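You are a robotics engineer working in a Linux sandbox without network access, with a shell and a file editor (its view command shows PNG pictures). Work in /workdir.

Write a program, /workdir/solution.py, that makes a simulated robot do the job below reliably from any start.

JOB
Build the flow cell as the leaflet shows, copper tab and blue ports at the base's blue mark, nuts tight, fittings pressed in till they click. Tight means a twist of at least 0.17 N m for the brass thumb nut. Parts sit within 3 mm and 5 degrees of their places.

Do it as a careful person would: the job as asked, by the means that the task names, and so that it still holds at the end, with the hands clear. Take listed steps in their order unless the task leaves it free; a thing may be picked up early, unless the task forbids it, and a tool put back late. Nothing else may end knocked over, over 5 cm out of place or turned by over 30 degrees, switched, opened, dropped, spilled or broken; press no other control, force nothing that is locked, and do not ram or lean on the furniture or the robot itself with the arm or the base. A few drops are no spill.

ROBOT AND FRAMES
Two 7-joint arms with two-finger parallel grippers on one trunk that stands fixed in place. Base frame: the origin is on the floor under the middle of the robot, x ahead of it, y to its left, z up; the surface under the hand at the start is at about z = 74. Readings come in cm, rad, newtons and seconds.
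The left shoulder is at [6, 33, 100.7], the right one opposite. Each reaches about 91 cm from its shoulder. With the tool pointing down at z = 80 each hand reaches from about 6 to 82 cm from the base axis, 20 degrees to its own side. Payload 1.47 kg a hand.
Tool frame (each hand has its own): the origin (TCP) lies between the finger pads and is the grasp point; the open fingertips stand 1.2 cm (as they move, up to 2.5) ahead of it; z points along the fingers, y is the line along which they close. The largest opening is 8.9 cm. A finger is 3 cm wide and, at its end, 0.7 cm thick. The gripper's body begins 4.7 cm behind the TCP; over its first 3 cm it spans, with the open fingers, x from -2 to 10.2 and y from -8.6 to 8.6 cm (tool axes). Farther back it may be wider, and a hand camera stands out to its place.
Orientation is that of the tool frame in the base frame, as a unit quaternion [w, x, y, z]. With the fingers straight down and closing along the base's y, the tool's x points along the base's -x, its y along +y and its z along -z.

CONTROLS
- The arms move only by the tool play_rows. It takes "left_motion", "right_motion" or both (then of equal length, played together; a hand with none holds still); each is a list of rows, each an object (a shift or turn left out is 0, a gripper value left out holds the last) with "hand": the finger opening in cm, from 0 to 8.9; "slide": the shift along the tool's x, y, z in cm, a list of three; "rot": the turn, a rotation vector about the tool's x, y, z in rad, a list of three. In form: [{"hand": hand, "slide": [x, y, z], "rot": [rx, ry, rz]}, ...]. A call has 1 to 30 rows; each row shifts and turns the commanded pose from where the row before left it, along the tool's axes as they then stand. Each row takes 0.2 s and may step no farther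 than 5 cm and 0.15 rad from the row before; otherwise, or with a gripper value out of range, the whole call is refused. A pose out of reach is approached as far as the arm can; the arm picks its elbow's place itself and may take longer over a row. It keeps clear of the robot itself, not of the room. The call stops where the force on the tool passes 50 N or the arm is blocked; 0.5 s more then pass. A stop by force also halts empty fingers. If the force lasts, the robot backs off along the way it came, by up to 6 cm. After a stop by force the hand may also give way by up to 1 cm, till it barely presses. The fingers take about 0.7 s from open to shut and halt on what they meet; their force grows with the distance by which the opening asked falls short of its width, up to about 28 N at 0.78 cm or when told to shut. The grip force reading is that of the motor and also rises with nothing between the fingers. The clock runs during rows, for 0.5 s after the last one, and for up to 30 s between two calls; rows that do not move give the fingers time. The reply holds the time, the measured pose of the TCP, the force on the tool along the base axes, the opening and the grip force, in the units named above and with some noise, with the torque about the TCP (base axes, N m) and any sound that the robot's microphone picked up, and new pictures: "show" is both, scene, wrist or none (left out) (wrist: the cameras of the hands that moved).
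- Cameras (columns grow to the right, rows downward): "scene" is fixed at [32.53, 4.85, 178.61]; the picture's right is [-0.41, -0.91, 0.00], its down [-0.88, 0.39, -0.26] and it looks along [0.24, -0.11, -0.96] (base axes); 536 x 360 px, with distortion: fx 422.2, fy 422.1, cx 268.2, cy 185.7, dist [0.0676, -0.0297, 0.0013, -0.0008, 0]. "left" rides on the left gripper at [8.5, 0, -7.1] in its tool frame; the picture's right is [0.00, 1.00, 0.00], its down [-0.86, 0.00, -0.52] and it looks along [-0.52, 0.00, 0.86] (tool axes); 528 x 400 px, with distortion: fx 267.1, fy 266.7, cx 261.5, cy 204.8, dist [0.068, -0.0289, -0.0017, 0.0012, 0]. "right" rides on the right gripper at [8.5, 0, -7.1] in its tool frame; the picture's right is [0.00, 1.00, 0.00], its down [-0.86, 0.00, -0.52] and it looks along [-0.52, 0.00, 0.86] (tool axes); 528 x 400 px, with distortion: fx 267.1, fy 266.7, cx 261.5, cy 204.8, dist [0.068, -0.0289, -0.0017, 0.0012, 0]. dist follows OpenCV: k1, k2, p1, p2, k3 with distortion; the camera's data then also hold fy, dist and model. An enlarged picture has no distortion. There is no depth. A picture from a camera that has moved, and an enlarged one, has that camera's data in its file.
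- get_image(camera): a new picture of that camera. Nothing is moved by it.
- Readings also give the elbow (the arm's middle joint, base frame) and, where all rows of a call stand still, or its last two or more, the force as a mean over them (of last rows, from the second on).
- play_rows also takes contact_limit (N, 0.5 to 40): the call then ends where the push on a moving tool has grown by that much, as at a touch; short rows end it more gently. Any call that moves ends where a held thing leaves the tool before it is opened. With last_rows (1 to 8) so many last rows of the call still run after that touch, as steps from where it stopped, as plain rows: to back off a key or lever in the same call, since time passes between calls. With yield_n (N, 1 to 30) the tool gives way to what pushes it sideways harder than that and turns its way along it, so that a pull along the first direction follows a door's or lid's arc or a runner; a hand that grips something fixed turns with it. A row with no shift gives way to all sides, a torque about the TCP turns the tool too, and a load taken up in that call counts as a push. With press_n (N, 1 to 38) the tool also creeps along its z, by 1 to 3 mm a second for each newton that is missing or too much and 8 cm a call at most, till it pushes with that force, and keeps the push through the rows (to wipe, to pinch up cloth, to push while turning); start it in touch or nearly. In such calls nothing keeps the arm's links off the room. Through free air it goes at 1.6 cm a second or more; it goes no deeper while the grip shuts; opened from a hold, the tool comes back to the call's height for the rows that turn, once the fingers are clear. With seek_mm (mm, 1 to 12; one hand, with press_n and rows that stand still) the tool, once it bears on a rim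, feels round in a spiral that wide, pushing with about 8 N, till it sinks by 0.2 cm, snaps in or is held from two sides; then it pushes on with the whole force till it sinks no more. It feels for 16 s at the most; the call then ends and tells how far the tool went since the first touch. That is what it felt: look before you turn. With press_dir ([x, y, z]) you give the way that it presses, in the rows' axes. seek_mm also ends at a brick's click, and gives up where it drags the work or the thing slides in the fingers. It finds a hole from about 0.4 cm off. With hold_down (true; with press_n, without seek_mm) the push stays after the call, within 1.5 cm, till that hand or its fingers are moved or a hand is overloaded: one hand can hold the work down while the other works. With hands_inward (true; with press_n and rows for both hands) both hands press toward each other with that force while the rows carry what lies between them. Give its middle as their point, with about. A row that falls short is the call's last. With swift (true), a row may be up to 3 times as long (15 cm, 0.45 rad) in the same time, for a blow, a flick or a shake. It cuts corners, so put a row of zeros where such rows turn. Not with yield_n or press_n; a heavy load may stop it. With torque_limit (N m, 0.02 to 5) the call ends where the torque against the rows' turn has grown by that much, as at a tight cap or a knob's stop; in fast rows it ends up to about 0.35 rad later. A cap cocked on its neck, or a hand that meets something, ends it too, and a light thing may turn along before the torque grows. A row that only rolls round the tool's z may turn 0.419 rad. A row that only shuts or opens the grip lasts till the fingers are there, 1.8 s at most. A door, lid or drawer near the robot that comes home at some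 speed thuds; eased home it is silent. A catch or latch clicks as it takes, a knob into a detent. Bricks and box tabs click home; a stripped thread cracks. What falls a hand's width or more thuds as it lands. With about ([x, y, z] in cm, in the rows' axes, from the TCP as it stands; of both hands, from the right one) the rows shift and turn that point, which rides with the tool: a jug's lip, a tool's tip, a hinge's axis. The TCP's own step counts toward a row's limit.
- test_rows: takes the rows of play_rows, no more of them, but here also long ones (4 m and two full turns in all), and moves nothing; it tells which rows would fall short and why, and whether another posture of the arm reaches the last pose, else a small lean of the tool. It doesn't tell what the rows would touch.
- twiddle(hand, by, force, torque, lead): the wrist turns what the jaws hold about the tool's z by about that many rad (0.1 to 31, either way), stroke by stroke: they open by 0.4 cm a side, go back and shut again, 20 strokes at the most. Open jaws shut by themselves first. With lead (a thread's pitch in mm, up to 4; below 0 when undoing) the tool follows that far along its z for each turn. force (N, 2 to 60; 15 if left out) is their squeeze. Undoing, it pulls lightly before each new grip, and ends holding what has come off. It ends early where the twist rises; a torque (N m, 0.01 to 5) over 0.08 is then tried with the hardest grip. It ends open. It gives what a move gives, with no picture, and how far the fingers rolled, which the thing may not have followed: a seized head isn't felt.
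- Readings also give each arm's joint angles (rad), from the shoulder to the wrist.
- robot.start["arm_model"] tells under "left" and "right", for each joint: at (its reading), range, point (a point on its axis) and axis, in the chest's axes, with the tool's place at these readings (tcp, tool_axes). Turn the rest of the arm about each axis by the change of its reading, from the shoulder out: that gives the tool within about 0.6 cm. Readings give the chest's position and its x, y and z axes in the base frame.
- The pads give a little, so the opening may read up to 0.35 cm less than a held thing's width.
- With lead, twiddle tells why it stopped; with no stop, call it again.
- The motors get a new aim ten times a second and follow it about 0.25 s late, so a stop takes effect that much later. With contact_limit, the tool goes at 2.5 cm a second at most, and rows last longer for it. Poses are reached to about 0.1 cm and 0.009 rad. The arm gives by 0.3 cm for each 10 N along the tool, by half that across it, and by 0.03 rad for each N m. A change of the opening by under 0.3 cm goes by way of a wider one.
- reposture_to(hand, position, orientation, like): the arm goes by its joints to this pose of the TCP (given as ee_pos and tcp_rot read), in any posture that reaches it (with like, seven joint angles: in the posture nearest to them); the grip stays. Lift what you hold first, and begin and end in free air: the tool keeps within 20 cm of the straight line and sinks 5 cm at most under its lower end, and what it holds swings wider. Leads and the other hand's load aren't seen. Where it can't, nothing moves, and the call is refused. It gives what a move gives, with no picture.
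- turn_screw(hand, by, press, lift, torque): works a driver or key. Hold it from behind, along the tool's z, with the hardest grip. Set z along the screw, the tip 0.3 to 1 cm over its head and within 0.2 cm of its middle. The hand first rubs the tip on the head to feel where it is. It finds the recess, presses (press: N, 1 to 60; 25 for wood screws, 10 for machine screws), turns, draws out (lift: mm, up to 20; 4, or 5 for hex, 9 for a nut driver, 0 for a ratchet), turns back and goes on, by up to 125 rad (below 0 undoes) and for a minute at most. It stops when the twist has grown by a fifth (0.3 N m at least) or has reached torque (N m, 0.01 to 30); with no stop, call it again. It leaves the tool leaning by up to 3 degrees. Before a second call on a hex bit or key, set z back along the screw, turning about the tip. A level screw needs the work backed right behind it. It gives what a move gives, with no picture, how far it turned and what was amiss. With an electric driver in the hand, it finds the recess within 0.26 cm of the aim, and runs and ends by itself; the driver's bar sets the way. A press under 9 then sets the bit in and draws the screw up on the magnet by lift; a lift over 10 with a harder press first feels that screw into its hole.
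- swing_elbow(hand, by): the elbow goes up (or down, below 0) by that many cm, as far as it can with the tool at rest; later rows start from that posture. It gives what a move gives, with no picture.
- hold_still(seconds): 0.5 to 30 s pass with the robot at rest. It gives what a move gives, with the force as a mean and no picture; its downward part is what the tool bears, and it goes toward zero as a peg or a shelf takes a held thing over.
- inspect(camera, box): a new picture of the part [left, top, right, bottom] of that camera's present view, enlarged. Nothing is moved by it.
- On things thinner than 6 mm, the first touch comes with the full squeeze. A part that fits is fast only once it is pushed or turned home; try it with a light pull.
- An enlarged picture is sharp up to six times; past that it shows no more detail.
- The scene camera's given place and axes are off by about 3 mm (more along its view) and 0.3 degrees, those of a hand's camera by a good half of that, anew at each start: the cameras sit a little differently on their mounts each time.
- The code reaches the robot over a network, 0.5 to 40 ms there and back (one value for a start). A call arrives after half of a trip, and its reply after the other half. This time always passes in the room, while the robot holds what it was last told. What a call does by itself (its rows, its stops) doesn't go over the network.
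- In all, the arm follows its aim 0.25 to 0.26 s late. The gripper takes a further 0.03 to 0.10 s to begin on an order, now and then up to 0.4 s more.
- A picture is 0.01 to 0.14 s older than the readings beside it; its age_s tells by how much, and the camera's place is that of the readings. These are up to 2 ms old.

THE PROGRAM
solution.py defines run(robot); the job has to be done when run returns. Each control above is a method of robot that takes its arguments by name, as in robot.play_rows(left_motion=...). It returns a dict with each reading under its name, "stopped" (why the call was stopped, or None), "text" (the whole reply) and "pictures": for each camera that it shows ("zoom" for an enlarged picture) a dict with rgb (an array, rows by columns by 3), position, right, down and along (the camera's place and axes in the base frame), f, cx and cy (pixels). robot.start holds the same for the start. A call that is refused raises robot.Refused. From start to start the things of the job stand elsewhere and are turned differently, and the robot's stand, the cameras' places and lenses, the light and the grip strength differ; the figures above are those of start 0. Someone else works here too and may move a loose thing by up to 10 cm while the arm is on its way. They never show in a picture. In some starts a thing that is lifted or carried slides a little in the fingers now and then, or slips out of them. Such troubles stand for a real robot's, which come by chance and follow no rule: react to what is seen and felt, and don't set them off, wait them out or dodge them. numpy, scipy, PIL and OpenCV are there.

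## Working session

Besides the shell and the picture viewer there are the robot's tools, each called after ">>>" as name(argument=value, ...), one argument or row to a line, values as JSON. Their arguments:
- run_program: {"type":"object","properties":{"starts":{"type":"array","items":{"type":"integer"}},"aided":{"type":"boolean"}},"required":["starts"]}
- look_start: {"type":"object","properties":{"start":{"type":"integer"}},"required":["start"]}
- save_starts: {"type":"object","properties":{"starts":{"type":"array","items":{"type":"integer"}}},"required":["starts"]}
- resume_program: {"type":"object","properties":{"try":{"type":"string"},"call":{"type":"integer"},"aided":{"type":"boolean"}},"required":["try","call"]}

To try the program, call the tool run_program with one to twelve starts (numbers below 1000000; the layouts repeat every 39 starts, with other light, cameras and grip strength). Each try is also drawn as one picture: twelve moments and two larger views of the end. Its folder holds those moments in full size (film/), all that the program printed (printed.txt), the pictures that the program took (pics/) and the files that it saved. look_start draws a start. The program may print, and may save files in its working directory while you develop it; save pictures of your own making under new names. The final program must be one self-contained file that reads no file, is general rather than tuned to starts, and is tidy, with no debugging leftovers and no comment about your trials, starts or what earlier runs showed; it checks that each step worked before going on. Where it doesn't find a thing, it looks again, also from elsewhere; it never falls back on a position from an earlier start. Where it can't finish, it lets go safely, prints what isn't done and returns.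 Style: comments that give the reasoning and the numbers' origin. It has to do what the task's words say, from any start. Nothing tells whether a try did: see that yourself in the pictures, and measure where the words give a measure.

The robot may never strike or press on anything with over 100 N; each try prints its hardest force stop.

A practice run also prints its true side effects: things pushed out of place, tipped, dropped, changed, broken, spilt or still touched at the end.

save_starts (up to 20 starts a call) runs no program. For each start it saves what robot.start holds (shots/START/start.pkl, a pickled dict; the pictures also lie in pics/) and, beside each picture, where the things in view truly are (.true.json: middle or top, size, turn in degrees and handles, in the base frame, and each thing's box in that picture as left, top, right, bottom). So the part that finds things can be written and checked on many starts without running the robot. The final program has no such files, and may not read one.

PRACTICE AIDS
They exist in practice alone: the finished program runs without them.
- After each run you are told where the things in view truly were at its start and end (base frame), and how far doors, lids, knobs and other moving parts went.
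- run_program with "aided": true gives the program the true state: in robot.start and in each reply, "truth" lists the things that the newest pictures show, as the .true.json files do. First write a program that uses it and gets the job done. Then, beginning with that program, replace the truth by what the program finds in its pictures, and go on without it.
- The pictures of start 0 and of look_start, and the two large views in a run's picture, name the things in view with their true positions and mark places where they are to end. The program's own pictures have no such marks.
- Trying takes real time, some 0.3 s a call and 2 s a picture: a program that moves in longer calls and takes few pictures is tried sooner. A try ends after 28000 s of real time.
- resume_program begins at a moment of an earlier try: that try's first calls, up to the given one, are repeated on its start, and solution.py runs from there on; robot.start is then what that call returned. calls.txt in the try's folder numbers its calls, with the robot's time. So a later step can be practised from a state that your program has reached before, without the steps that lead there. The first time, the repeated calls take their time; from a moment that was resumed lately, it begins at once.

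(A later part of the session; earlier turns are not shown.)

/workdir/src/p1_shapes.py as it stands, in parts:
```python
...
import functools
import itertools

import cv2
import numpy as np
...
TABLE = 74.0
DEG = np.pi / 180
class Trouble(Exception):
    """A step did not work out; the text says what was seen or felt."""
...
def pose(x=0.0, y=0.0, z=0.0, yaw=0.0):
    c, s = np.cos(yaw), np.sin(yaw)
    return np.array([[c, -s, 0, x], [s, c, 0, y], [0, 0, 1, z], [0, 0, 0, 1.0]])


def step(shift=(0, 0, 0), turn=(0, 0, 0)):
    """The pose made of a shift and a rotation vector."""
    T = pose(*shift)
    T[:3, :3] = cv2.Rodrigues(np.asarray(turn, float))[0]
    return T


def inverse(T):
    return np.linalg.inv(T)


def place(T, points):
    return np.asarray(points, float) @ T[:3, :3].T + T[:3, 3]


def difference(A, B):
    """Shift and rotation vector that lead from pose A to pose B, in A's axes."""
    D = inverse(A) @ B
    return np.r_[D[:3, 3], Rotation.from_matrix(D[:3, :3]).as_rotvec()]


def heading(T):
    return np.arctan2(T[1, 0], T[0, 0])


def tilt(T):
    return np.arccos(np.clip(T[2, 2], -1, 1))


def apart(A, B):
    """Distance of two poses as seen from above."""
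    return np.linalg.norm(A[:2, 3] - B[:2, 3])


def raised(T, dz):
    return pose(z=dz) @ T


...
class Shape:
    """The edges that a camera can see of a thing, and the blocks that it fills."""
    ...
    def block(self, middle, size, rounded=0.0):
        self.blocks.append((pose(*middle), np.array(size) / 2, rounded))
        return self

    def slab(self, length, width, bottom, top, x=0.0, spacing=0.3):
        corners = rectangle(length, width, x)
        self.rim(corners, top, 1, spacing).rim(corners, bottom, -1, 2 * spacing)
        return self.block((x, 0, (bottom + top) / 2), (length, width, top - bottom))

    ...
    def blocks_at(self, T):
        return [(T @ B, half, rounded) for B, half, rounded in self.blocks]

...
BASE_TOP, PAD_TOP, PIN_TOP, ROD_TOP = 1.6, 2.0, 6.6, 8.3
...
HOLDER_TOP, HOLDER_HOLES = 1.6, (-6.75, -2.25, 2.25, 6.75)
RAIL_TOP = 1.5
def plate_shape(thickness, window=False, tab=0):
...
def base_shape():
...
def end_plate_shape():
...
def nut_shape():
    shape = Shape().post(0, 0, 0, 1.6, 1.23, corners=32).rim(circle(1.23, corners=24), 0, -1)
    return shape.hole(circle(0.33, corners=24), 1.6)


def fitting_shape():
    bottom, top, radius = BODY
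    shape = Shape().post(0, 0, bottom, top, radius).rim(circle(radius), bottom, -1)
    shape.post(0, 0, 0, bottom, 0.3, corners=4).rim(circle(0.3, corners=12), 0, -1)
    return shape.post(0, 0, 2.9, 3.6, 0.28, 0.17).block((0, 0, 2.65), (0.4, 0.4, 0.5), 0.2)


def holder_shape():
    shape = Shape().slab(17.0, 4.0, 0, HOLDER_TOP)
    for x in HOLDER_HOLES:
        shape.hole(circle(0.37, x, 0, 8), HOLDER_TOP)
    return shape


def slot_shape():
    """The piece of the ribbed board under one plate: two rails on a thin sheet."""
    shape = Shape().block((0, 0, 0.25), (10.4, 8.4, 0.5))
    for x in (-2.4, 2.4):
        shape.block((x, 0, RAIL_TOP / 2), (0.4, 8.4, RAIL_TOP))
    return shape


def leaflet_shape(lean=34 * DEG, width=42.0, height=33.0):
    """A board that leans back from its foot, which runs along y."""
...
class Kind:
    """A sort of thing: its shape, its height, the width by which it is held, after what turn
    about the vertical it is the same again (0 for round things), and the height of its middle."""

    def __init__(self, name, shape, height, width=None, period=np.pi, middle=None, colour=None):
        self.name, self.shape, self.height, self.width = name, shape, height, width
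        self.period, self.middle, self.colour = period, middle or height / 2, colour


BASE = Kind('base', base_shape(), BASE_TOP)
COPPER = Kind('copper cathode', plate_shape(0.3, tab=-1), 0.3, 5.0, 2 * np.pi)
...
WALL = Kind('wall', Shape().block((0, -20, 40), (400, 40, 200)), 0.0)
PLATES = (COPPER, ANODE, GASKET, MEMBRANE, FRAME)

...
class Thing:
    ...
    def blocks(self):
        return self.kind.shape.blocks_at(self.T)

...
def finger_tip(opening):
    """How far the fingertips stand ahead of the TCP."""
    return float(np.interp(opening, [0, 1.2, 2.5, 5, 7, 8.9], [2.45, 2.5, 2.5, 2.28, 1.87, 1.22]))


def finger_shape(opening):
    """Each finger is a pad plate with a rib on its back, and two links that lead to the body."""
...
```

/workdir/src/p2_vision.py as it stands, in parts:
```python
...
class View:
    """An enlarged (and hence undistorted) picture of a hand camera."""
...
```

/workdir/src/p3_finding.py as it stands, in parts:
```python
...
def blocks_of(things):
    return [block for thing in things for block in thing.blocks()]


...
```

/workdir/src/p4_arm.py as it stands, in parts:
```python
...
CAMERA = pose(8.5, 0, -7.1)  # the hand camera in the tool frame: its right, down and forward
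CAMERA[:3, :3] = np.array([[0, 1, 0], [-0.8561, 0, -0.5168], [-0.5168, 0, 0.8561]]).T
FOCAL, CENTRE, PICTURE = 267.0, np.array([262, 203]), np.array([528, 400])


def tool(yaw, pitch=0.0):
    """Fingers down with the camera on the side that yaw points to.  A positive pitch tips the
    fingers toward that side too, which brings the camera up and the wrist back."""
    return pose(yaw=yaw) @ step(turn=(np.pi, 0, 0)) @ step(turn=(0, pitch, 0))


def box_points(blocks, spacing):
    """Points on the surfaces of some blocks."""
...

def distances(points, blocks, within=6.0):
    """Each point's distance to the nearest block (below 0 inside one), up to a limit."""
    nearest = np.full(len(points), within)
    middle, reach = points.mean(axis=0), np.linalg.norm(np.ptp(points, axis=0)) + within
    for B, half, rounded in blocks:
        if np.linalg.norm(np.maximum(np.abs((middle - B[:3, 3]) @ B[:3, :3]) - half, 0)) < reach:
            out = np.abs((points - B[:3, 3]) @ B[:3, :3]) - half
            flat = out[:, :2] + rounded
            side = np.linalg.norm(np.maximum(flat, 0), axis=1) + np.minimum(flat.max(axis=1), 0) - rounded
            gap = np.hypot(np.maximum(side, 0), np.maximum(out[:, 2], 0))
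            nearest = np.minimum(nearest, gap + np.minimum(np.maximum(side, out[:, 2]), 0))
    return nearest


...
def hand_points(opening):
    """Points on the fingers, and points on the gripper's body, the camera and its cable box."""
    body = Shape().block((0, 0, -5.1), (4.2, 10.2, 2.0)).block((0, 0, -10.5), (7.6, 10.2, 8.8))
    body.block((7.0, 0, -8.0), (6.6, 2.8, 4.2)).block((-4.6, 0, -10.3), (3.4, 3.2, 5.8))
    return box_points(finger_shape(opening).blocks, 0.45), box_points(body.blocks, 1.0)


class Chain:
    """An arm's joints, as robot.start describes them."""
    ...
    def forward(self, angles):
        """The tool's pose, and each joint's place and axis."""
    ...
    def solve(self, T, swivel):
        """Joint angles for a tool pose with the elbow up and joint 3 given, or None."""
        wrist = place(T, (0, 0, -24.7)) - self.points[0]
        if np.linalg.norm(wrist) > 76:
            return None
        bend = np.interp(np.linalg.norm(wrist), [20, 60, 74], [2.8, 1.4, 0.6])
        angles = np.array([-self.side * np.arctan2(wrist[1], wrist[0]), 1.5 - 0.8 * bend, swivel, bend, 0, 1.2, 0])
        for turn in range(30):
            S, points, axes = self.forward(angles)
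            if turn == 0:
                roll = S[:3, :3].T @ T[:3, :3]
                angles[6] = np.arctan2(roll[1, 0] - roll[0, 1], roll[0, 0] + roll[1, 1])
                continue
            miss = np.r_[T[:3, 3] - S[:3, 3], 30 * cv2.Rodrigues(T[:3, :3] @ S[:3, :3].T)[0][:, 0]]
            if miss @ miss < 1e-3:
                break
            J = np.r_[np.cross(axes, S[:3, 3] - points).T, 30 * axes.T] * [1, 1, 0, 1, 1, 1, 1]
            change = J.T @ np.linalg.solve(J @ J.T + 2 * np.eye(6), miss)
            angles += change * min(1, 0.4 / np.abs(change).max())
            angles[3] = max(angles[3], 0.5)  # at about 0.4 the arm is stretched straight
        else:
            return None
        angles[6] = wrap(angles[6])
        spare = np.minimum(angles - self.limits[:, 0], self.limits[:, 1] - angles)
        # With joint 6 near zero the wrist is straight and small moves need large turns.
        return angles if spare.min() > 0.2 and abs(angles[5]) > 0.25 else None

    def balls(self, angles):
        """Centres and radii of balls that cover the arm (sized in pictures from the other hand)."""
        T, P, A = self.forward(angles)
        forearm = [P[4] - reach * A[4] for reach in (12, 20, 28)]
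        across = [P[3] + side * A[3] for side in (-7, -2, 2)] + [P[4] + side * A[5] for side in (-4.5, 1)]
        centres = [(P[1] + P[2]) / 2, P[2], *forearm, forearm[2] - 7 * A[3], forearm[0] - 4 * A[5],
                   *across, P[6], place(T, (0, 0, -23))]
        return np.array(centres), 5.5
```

```bash
cd /workdir; python3 - <<'E'
s=open('src/p4_arm.py').read()
s=s.replace('''    middle, reach = points.mean(axis=0), np.linalg.norm(np.ptp(points, axis=0)) + within
''','''    low, high = points.min(axis=0), points.max(axis=0)
    middle, reach = (low + high) / 2, np.linalg.norm(high - low) / 2 + within
''').replace("within=6.0","within=3.0")
s=s.replace('''        # With joint 6 near zero the wrist is straight and small moves need large turns.
        return angles if spare.min() > 0.2 and abs(angles[5]) > 0.25 else None
''','''        # Near a straight elbow or wrist, small moves of the tool need large turns of the joints.
        return angles if spare.min() > 0.25 and angles[3] > 0.7 and abs(angles[5]) > 0.25 else None
''')
s=s.replace('''        return np.array(centres), 5.5
''','''        return np.array(centres), 5.5

    def gap(self, angles, blocks):
        centres, radius = self.balls(angles)
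        return min(distances(centres, blocks, 12.0).min(), centres[:, 2].min() - TABLE) - radius


def hand_gap(T, opening, blocks):
    """The least gap between the hand and anything else; the body gets 0.5 cm more."""
    fingers, body = (place(T, points) for points in hand_points(round(opening, 1)))
    return min(distances(fingers, blocks).min(), distances(body, blocks).min() - 0.5,
               body[:, 2].min() - TABLE - 0.5)


def at_height(T, z):
    return raised(T, z - T[2, 3])


class Arm:
    """The moves of one arm.  Through free air it goes by its joints along a checked way; near
    things it goes in straight lines, which it keeps to about 0.03 cm when it may yield."""

    def __init__(self, robot, name, rest):
        self.robot, self.name, self.rest = robot, name, rest
        self.chain, self.mount = Chain(robot.start, name), np.eye(4)
        self.load = None  # the thing in the fingers, with its pose in the tool frame
        self.sounds = []
        self.read(robot.start)

    def read(self, reply):
        w, x, y, z = reply[self.name + '_tcp_rot']
        self.T = pose(*reply[self.name + '_ee_pos'])
        self.T[:3, :3] = Rotation.from_quat([x, y, z, w]).as_matrix()
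        self.angles = np.array(reply[self.name + '_joint angles'])
        self.opening, self.stopped = reply[self.name + '_width'], reply['stopped']
        self.text = reply['text']
        for line in self.text.splitlines():
            self.sounds += re.findall('snap|click|pop', line) if line.startswith('heard') else []
        if self.load and self.opening < self.load.kind.width - 0.5:
            lost, self.load = self.load, None
            raise Trouble(f'the {lost.kind.name} is no longer in the {self.name} hand')

    def call(self, control, **arguments):
        try:
            self.read(getattr(self.robot, control)(**arguments))
        except self.robot.Refused as refusal:
            raise Trouble(f'{control} was refused: {refusal}') from refusal

    def play(self, rows, **options):
        self.call('play_rows', **{self.name + '_motion': rows}, **options)

    def grip(self, opening):
        self.play([{'hand': float(np.clip(opening, 0, 8.9))}])

    def slide(self, T, pace=1.6, guard=None, give=10):
        """Goes straight to a pose, by pace cm a row.  With a guard (N) it ends at a touch, and
        tells whether there was one."""
        way = difference(self.T, T)
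        count = int(max(np.linalg.norm(way[:3]) / pace, np.linalg.norm(way[3:]) / 0.08)) + 1
        rows = [{'slide': (way[:3] @ step(turn=way[3:] * i / count)[:3, :3] / count).tolist(),
                 'rot': (way[3:] / count).tolist()} for i in range(count)]
        for first in range(0, count, 30):
            self.play(rows[first:first + 30], yield_n=give, **({'contact_limit': guard} if guard else {}))
            if self.stopped and not guard:
                raise Trouble(f'the {self.name} arm was stopped: {self.stopped}')
            if self.stopped:
                return True
        return False

    def rise(self, z=TRAVEL):
        if self.T[2, 3] < z - 0.5:
            self.slide(at_height(self.T, z))

    def posture(self, poses, blocks):
        """Joint angles for the first pose, in a posture that keeps off the room in all of them."""
        for swivel in np.array([0, -0.5, 0.5, -1.0, 1.0]):
            found = []
            for T in poses:
                angles = self.chain.solve(T, swivel)
                if angles is None or self.chain.gap(angles, blocks) < 2.5:
                    break
                found.append(angles)
            else:
                if np.ptp(found, axis=0).max() < 1.0:
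                    return found[0]
        return None

    def way_gap(self, a, b, blocks):
        """The least gap to anything while the joints go evenly from one posture to another."""
        load = self.load and box_points(self.load.blocks(), 1.0)
        gaps = []
        for angles in np.linspace(a, b, int(np.abs(b - a).max() / 0.08) + 2):
            T = self.chain.forward(angles)[0]
            gaps.append(min(self.chain.gap(angles, blocks) - 0.5, hand_gap(T, self.opening, blocks),
                            T[2, 3] - TABLE - 8, distances(place(T, load), blocks).min() if self.load else 9))
        return min(gaps), min(gaps[0], gaps[-1])

    def travel(self, T, blocks, angles=None):
        """Goes through free air to a pose, by way of higher ones where that is needed."""
        self.rise()
        angles = self.posture([T], blocks) if angles is None else angles
        if angles is None:
            raise Trouble(f'the {self.name} arm has no room at {T[:3, 3].round()}')
        up, down = raised(self.T, 8), raised(T, 8)
        for detour in ([], [up, down], [down], [up], [self.rest], [up, self.rest, down]):
            postures = [self.angles] + [self.posture([S], blocks) for S in detour] + [angles]
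            if all(q is not None for q in postures) and all(
                    least >= min(1.0, ends - 0.2) for least, ends in
                    (self.way_gap(a, b, blocks) for a, b in zip(postures, postures[1:]))):
                break
        else:
            raise Trouble(f'the {self.name} arm has no free way to {T[:3, 3].round()}')
        for S, like in zip(detour + [T], postures[1:]):
            x, y, z, w = Rotation.from_matrix(S[:3, :3]).as_quat().tolist()
            self.call('reposture_to', hand=self.name, position=S[:3, 3].tolist(),
                      orientation=[w, x, y, z], like=like.tolist())
            if self.stopped:
                raise Trouble(f'the {self.name} arm was stopped: {self.stopped}')

    def picture(self, box):
        reply = self.robot.inspect(camera=self.name, box=[int(edge) for edge in box])
        return View(reply['pictures']['zoom'], self.mount, finger_shape(self.opening).blocks_at(self.T))

    def look(self, points):
        """An enlarged picture that holds these points, as far as the camera sees them."""
        X = place(inverse(self.T @ CAMERA), points)
        pixels = np.clip(CENTRE + FOCAL * X[:, :2] / np.maximum(X[:, 2:], 1), 0, PICTURE)
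        size = PICTURE * np.clip(((np.ptp(pixels, axis=0) + 16) / PICTURE).max(), 1 / 6, 1)
        corner = np.clip((pixels.min(axis=0) + pixels.max(axis=0) - size) / 2, 0, PICTURE - size)
        return self.picture([*corner, *(corner + size)])
''')
s=s.replace('''np.array([528, 400])
''','''np.array([528, 400])
TRAVEL = 90.0  # at this height of the TCP a held fitting passes 2 cm over the finished cell
''',1)
open('src/p4_arm.py','w').write(s)
s=open('src/p1_shapes.py').read()
s=s.replace("import itertools\n","import itertools\nimport re\n")
s=s.replace('''    """A sort of thing: its shape, its height, the width by which it is held, after what turn
    about the vertical it is the same again (0 for round things), and the height of its middle."""

    def __init__(self, name, shape, height, width=None, period=np.pi, middle=None, colour=None):
        self.name, self.shape, self.height, self.width = name, shape, height, width
        self.period, self.middle, self.colour = period, middle or height / 2, colour
''','''    """A sort of thing.  width: between the faces by which it is held; tips: how far over its foot
    the fingertips end then; period: the turn after which it is the same again (0 if round)."""

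    def __init__(self, name, shape, height, width=None, tips=None, period=np.pi, middle=None, colour=None):
        self.name, self.shape, self.height, self.width, self.tips = name, shape, height, width, tips
        self.period, self.middle, self.colour = period, middle or height / 2, colour

    def alike(self, T):
        """The poses that are as good as T."""
        turns = np.arange(0, 2 * np.pi - 1e-6, self.period or 15 * DEG)
        return [T @ pose(yaw=turn) for turn in turns]
''')
a=s.index("BASE = Kind("); b=s.index("PLATES = (")
s=s[:a]+'''# The tips stay just clear of the base under the first plate, of the gasket round the felt, and
# of the end plate under a nut; on a fitting they are high enough to open beside its neighbours.
BASE = Kind('base', base_shape(), BASE_TOP, 6.5, 3.2, 2 * np.pi)  # held by its two pins
COPPER = Kind('copper cathode', plate_shape(0.3, tab=-1), 0.3, 5.0, -0.33, 2 * np.pi)
ANODE = Kind('titanium anode', plate_shape(0.3, tab=1), 0.3, 5.0, -0.33, 2 * np.pi)
GASKET = Kind('gasket', plate_shape(0.3, window=True), 0.3, 5.0, -0.33)
MEMBRANE = Kind('membrane', plate_shape(0.3, window=True), 0.3, 5.0, -0.33)
FRAME = Kind('flow frame', plate_shape(0.8, window=True), 0.8, 5.0, 0.05)
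BLANK = Kind('plate', plate_shape(0.3), 0.3)  # what those five have in common
FELT = Kind('felt pad', Shape().slab(4.0, 3.0, 0, 1.0, spacing=0.15), 1.0, 3.0, 0.37, middle=0.7)
END_PLATE = Kind('end plate', end_plate_shape(), 1.4, 5.4, 0.2, 2 * np.pi)
NUT = Kind('thumb nut', nut_shape(), 1.6, 2.45, 0.3, 0, colour='brass')
FITTINGS = {colour: Kind(colour + ' fitting', fitting_shape(), 3.6, 1.27, 1.5, 0, 1.65, colour)
            for colour in ('red', 'blue')}
HOLDER = Kind('fitting holder', holder_shape(), HOLDER_TOP)
SLOT = Kind('place on the parts board', slot_shape(), RAIL_TOP)
LEAFLET = Kind('leaflet', leaflet_shape(), 0.0)
WALL = Kind('wall', Shape().block((0, -20, 40), (400, 40, 200)), 0.0)
# The apparatus left of the board, with its bottles, at the nearest that it stands to the board's
# far left place, which is this shape's origin.
APPARATUS = Kind('apparatus', Shape().block((10, 45.5, 4.1), (25, 80, 8.2))
                 .block((13, 46.5, 12), (19, 80, 24)), 0.0)
'''+s[b:]
open('src/p1_shapes.py','w').write(s)
E
cat > src/p5_plan.py <<'E'


# ---------------------------------------------------------------------------------------------
# Choosing grasps
# ---------------------------------------------------------------------------------------------

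def opening_for(kind, letting_go=False):
    """Wide enough for the errors of a picture; in the cell, no wider than needed."""
    return kind.width + ((0.55 if kind.width < 2 else 1.0) if letting_go else 1.3)


def is_lying(thing):
    return tilt(thing.T) > 45 * DEG


def grasp_pose(point, lowest, yaw, pitch, width):
    """The tool pose with the fingertips' lowest corner at a given height, at which the pads
    meet a thing on a level line that has a given point for its middle."""
    tip, lean, depth = finger_tip(width), abs(pitch) + 1e-9, point[2] - lowest
    behind = min(depth * np.tan(lean), 3.9)
    ahead = min(depth / np.tan(lean), 3.0 / np.cos(lean) - behind)
    along = np.copysign(1, pitch) * (tip * np.sin(lean) - 1.5 * np.cos(lean) + (ahead - behind) / 2)
    z = lowest + tip * np.cos(lean) + 1.5 * np.sin(lean)
    return pose(point[0], point[1], z, yaw) @ pose(x=-along) @ tool(0, pitch)


def grasps(thing, pitch):
    """The grasps of a thing with the tool pitched by that much, either way."""
    kind, middle = thing.kind, thing.middle()
    if is_lying(thing):
        axis = np.arctan2(thing.T[1, 2], thing.T[0, 2])
        points, lowest, yaws = [middle], middle[2] - kind.width / 2 + 0.1, [axis, axis + np.pi]
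    else:
        lowest = thing.T[2, 3] + kind.tips - 0.3 * (kind.tips > 1 and pitch > 0)
        points, lowest = [place(thing.T, (0, 0, max(kind.middle, kind.tips + 0.4)))], max(lowest, TABLE + 0.02)
        yaws = heading(thing.T) + np.arange(0, 2 * np.pi - 1e-6, np.pi if kind.period else 15 * DEG)
        if kind in PLATES and pitch > 20 * DEG:  # off their middle, for the hand to pass something
            points += [place(thing.T, (x, 0, kind.middle)) for x in (-1.2, 1.2)]
    return [grasp_pose(point, lowest, yaw, lean, kind.width)
            for point in points for yaw in yaws for lean in {pitch, -pitch}]


class Planner:
    """Finds ways to take a thing and put it elsewhere, among the other things as they now stand."""

    def __init__(self, others):
        self.blocks, self.rated = blocks_of(others), {}

    def rate(self, arm, T, opening):
        """What it costs to come down on a tool pose from the height of travel (infinite where that
        cannot be done), and the joint angles up there."""
        key = arm.name, (T.round(2) + 0.0).tobytes(), opening
        if key not in self.rated:
            self.rated[key] = np.inf, None
            gap = hand_gap(T, opening, self.blocks)
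            if gap > 0.15 and all(hand_gap(raised(T, dz), opening, self.blocks) > 0.15 for dz in (1, 2.5, 5, 9)):
                angles = arm.posture([at_height(T, max(TRAVEL, T[2, 3])), T], self.blocks)
                if angles is not None:
                    cost = 2 * max(0, 1 - gap) + 0.3 * abs(angles[2]) + 0.1 * angles[6] ** 2
                    self.rated[key] = cost, angles
        return self.rated[key]

    def put(self, arm, kind, hold, targets):
        """The best of some targets for a thing that lies in the tool as hold says, or None."""
        def cost(target):
            return self.rate(arm, target @ inverse(hold), opening_for(kind, letting_go=True))[0]

        best = min(targets, key=cost)
        return best if cost(best) < np.inf else None

    def transfer(self, thing, targets, arms, pitches):
        """An arm and a grasp that can bring a thing to one of the targets, or None."""
        for pitch, arm in itertools.product(pitches, arms):
            rated = [(self.rate(arm, T, opening_for(thing.kind))[0], T) for T in grasps(thing, pitch * DEG)]
            for cost, T in sorted(rated, key=lambda pair: pair[0]):
                if cost < np.inf and self.put(arm, thing.kind, inverse(T) @ thing.T, targets) is not None:
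                    return arm, T
        return None

    def free_places(self, thing, slots):
        """Where a thing can be set down upright with room round it, nearest first."""
        kind = thing.kind
        bench = [pose(x, y, TABLE) for x in range(36, 68, 4) for y in range(-40, 21, 4)]
        rails = [raised(slot.T, RAIL_TOP) for slot in slots if kind in PLATES]
        outline = box_points(kind.shape.blocks, 0.8)
        size = np.linalg.norm(outline[:, :2], axis=1).max()
        for T in sorted(rails, key=lambda T: apart(T, thing.T)):
            if distances(place(raised(T, 0.25), outline), self.blocks).min() > 0.2:
                yield T
        for T in sorted(bench, key=lambda T: apart(T, thing.T)):
            if distances(place(T, [(0, 0, 0.5), (0, 0, 3)]), self.blocks, 12.0).min() > size + 3:
                yield T
E
grep -a "'left_tcp_rot\|right_tcp_rot" -r runs/002_start1/printed.txt | head -2; python3 - <<'E'
import pickle
st=pickle.load(open('/workdir/shots/3/start.pkl','rb'))
print(st['right_tcp_rot'],st['right_ee_pos'],st['right_joint angles'],st['right_width'],{k:v for k,v in st['pictures']['right'].items() if k!='rgb'})
print(st['text'][-600:])
p=pickle.load(open('/workdir/runs/005_start0/base1.pkl','rb')); print({k:(v.tolist() if hasattr(v,'tolist') else v) for k,v in p.items() if k!='rgb'})
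E
```

```text
[0.0, 0.0, 1.0, 0.0] [39.15, -24.65, 104.98] [0.274, -0.468, -0.023, 2.248, -0.01, 1.361, -2.885] 8.83 {'position': array([ 30.71, -24.66, 112.11]), 'right': array([-6.0e-04,  1.0e+00,  1.3e-03]), 'down': array([ 8.562e-01, -1.000e-04,  5.167e-01]), 'along': array([ 0.5167,  0.0014, -0.8562]), 'f': 267.1, 'cx': 261.5, 'cy': 204.8, 'fy': 266.7, 'dist': array([ 0.068 , -0.0289, -0.0017,  0.0012,  0.    ]), 'model': 'radial', 'age_s': 0.015}
st_force: [0.5, 0.0, -0.7]
left_ft_torque: [-0.01, -0.04, 0.0]
left_width: 8.84
left_grip_force: 0.0
left_joint angles: [0.553, -0.103, -0.049, 2.091, -0.005, 1.154, -2.634]
left_elbow: [8.08, 32.38, 130.23]
right_ee_pos: [39.15, -24.65, 104.98]
right_tcp_rot: [0.0, 0.0, 1.0, 0.0]
right_wrist_force: [-0.2, 0.8, 0.5]
right_ft_torque: [0.0, 0.0, -0.01]
right_width: 8.83
right_grip_force: 0.0
right_joint angles: [0.274, -0.468, -0.023, 2.248, -0.01, 1.361, -2.885]
right_elbow: [-2.18, -35.33, 129.35]
chest position: [0.0, 0.0, 100.7]
chest axes: [[1.0, 0.0, 0.0], [0.0, 1.0, 0.0], [0.0, 0.0, 1.0]]
{'position': [54.74, 0.86, 100.41], 'right': [0.9648, 0.263, 0.0006], 'down': [0.2246, -0.8253, 0.518], 'along': [0.1368, -0.4997, -0.8553], 'f': 690.8, 'cx': 264.3, 'cy': 205.1, 'age_s': 0.099, 'tcp': (array([57.04, -7.33, 93.29]), array([[-0.26074466,  0.96540649,  0.00158784],
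       [ 0.96540649,  0.26074666, -0.00121588],
       [-0.00158784,  0.00121588, -0.999998  ]])), 'width': 8.91}grep: runs/002_start1/printed.txt: No such file or directory
```

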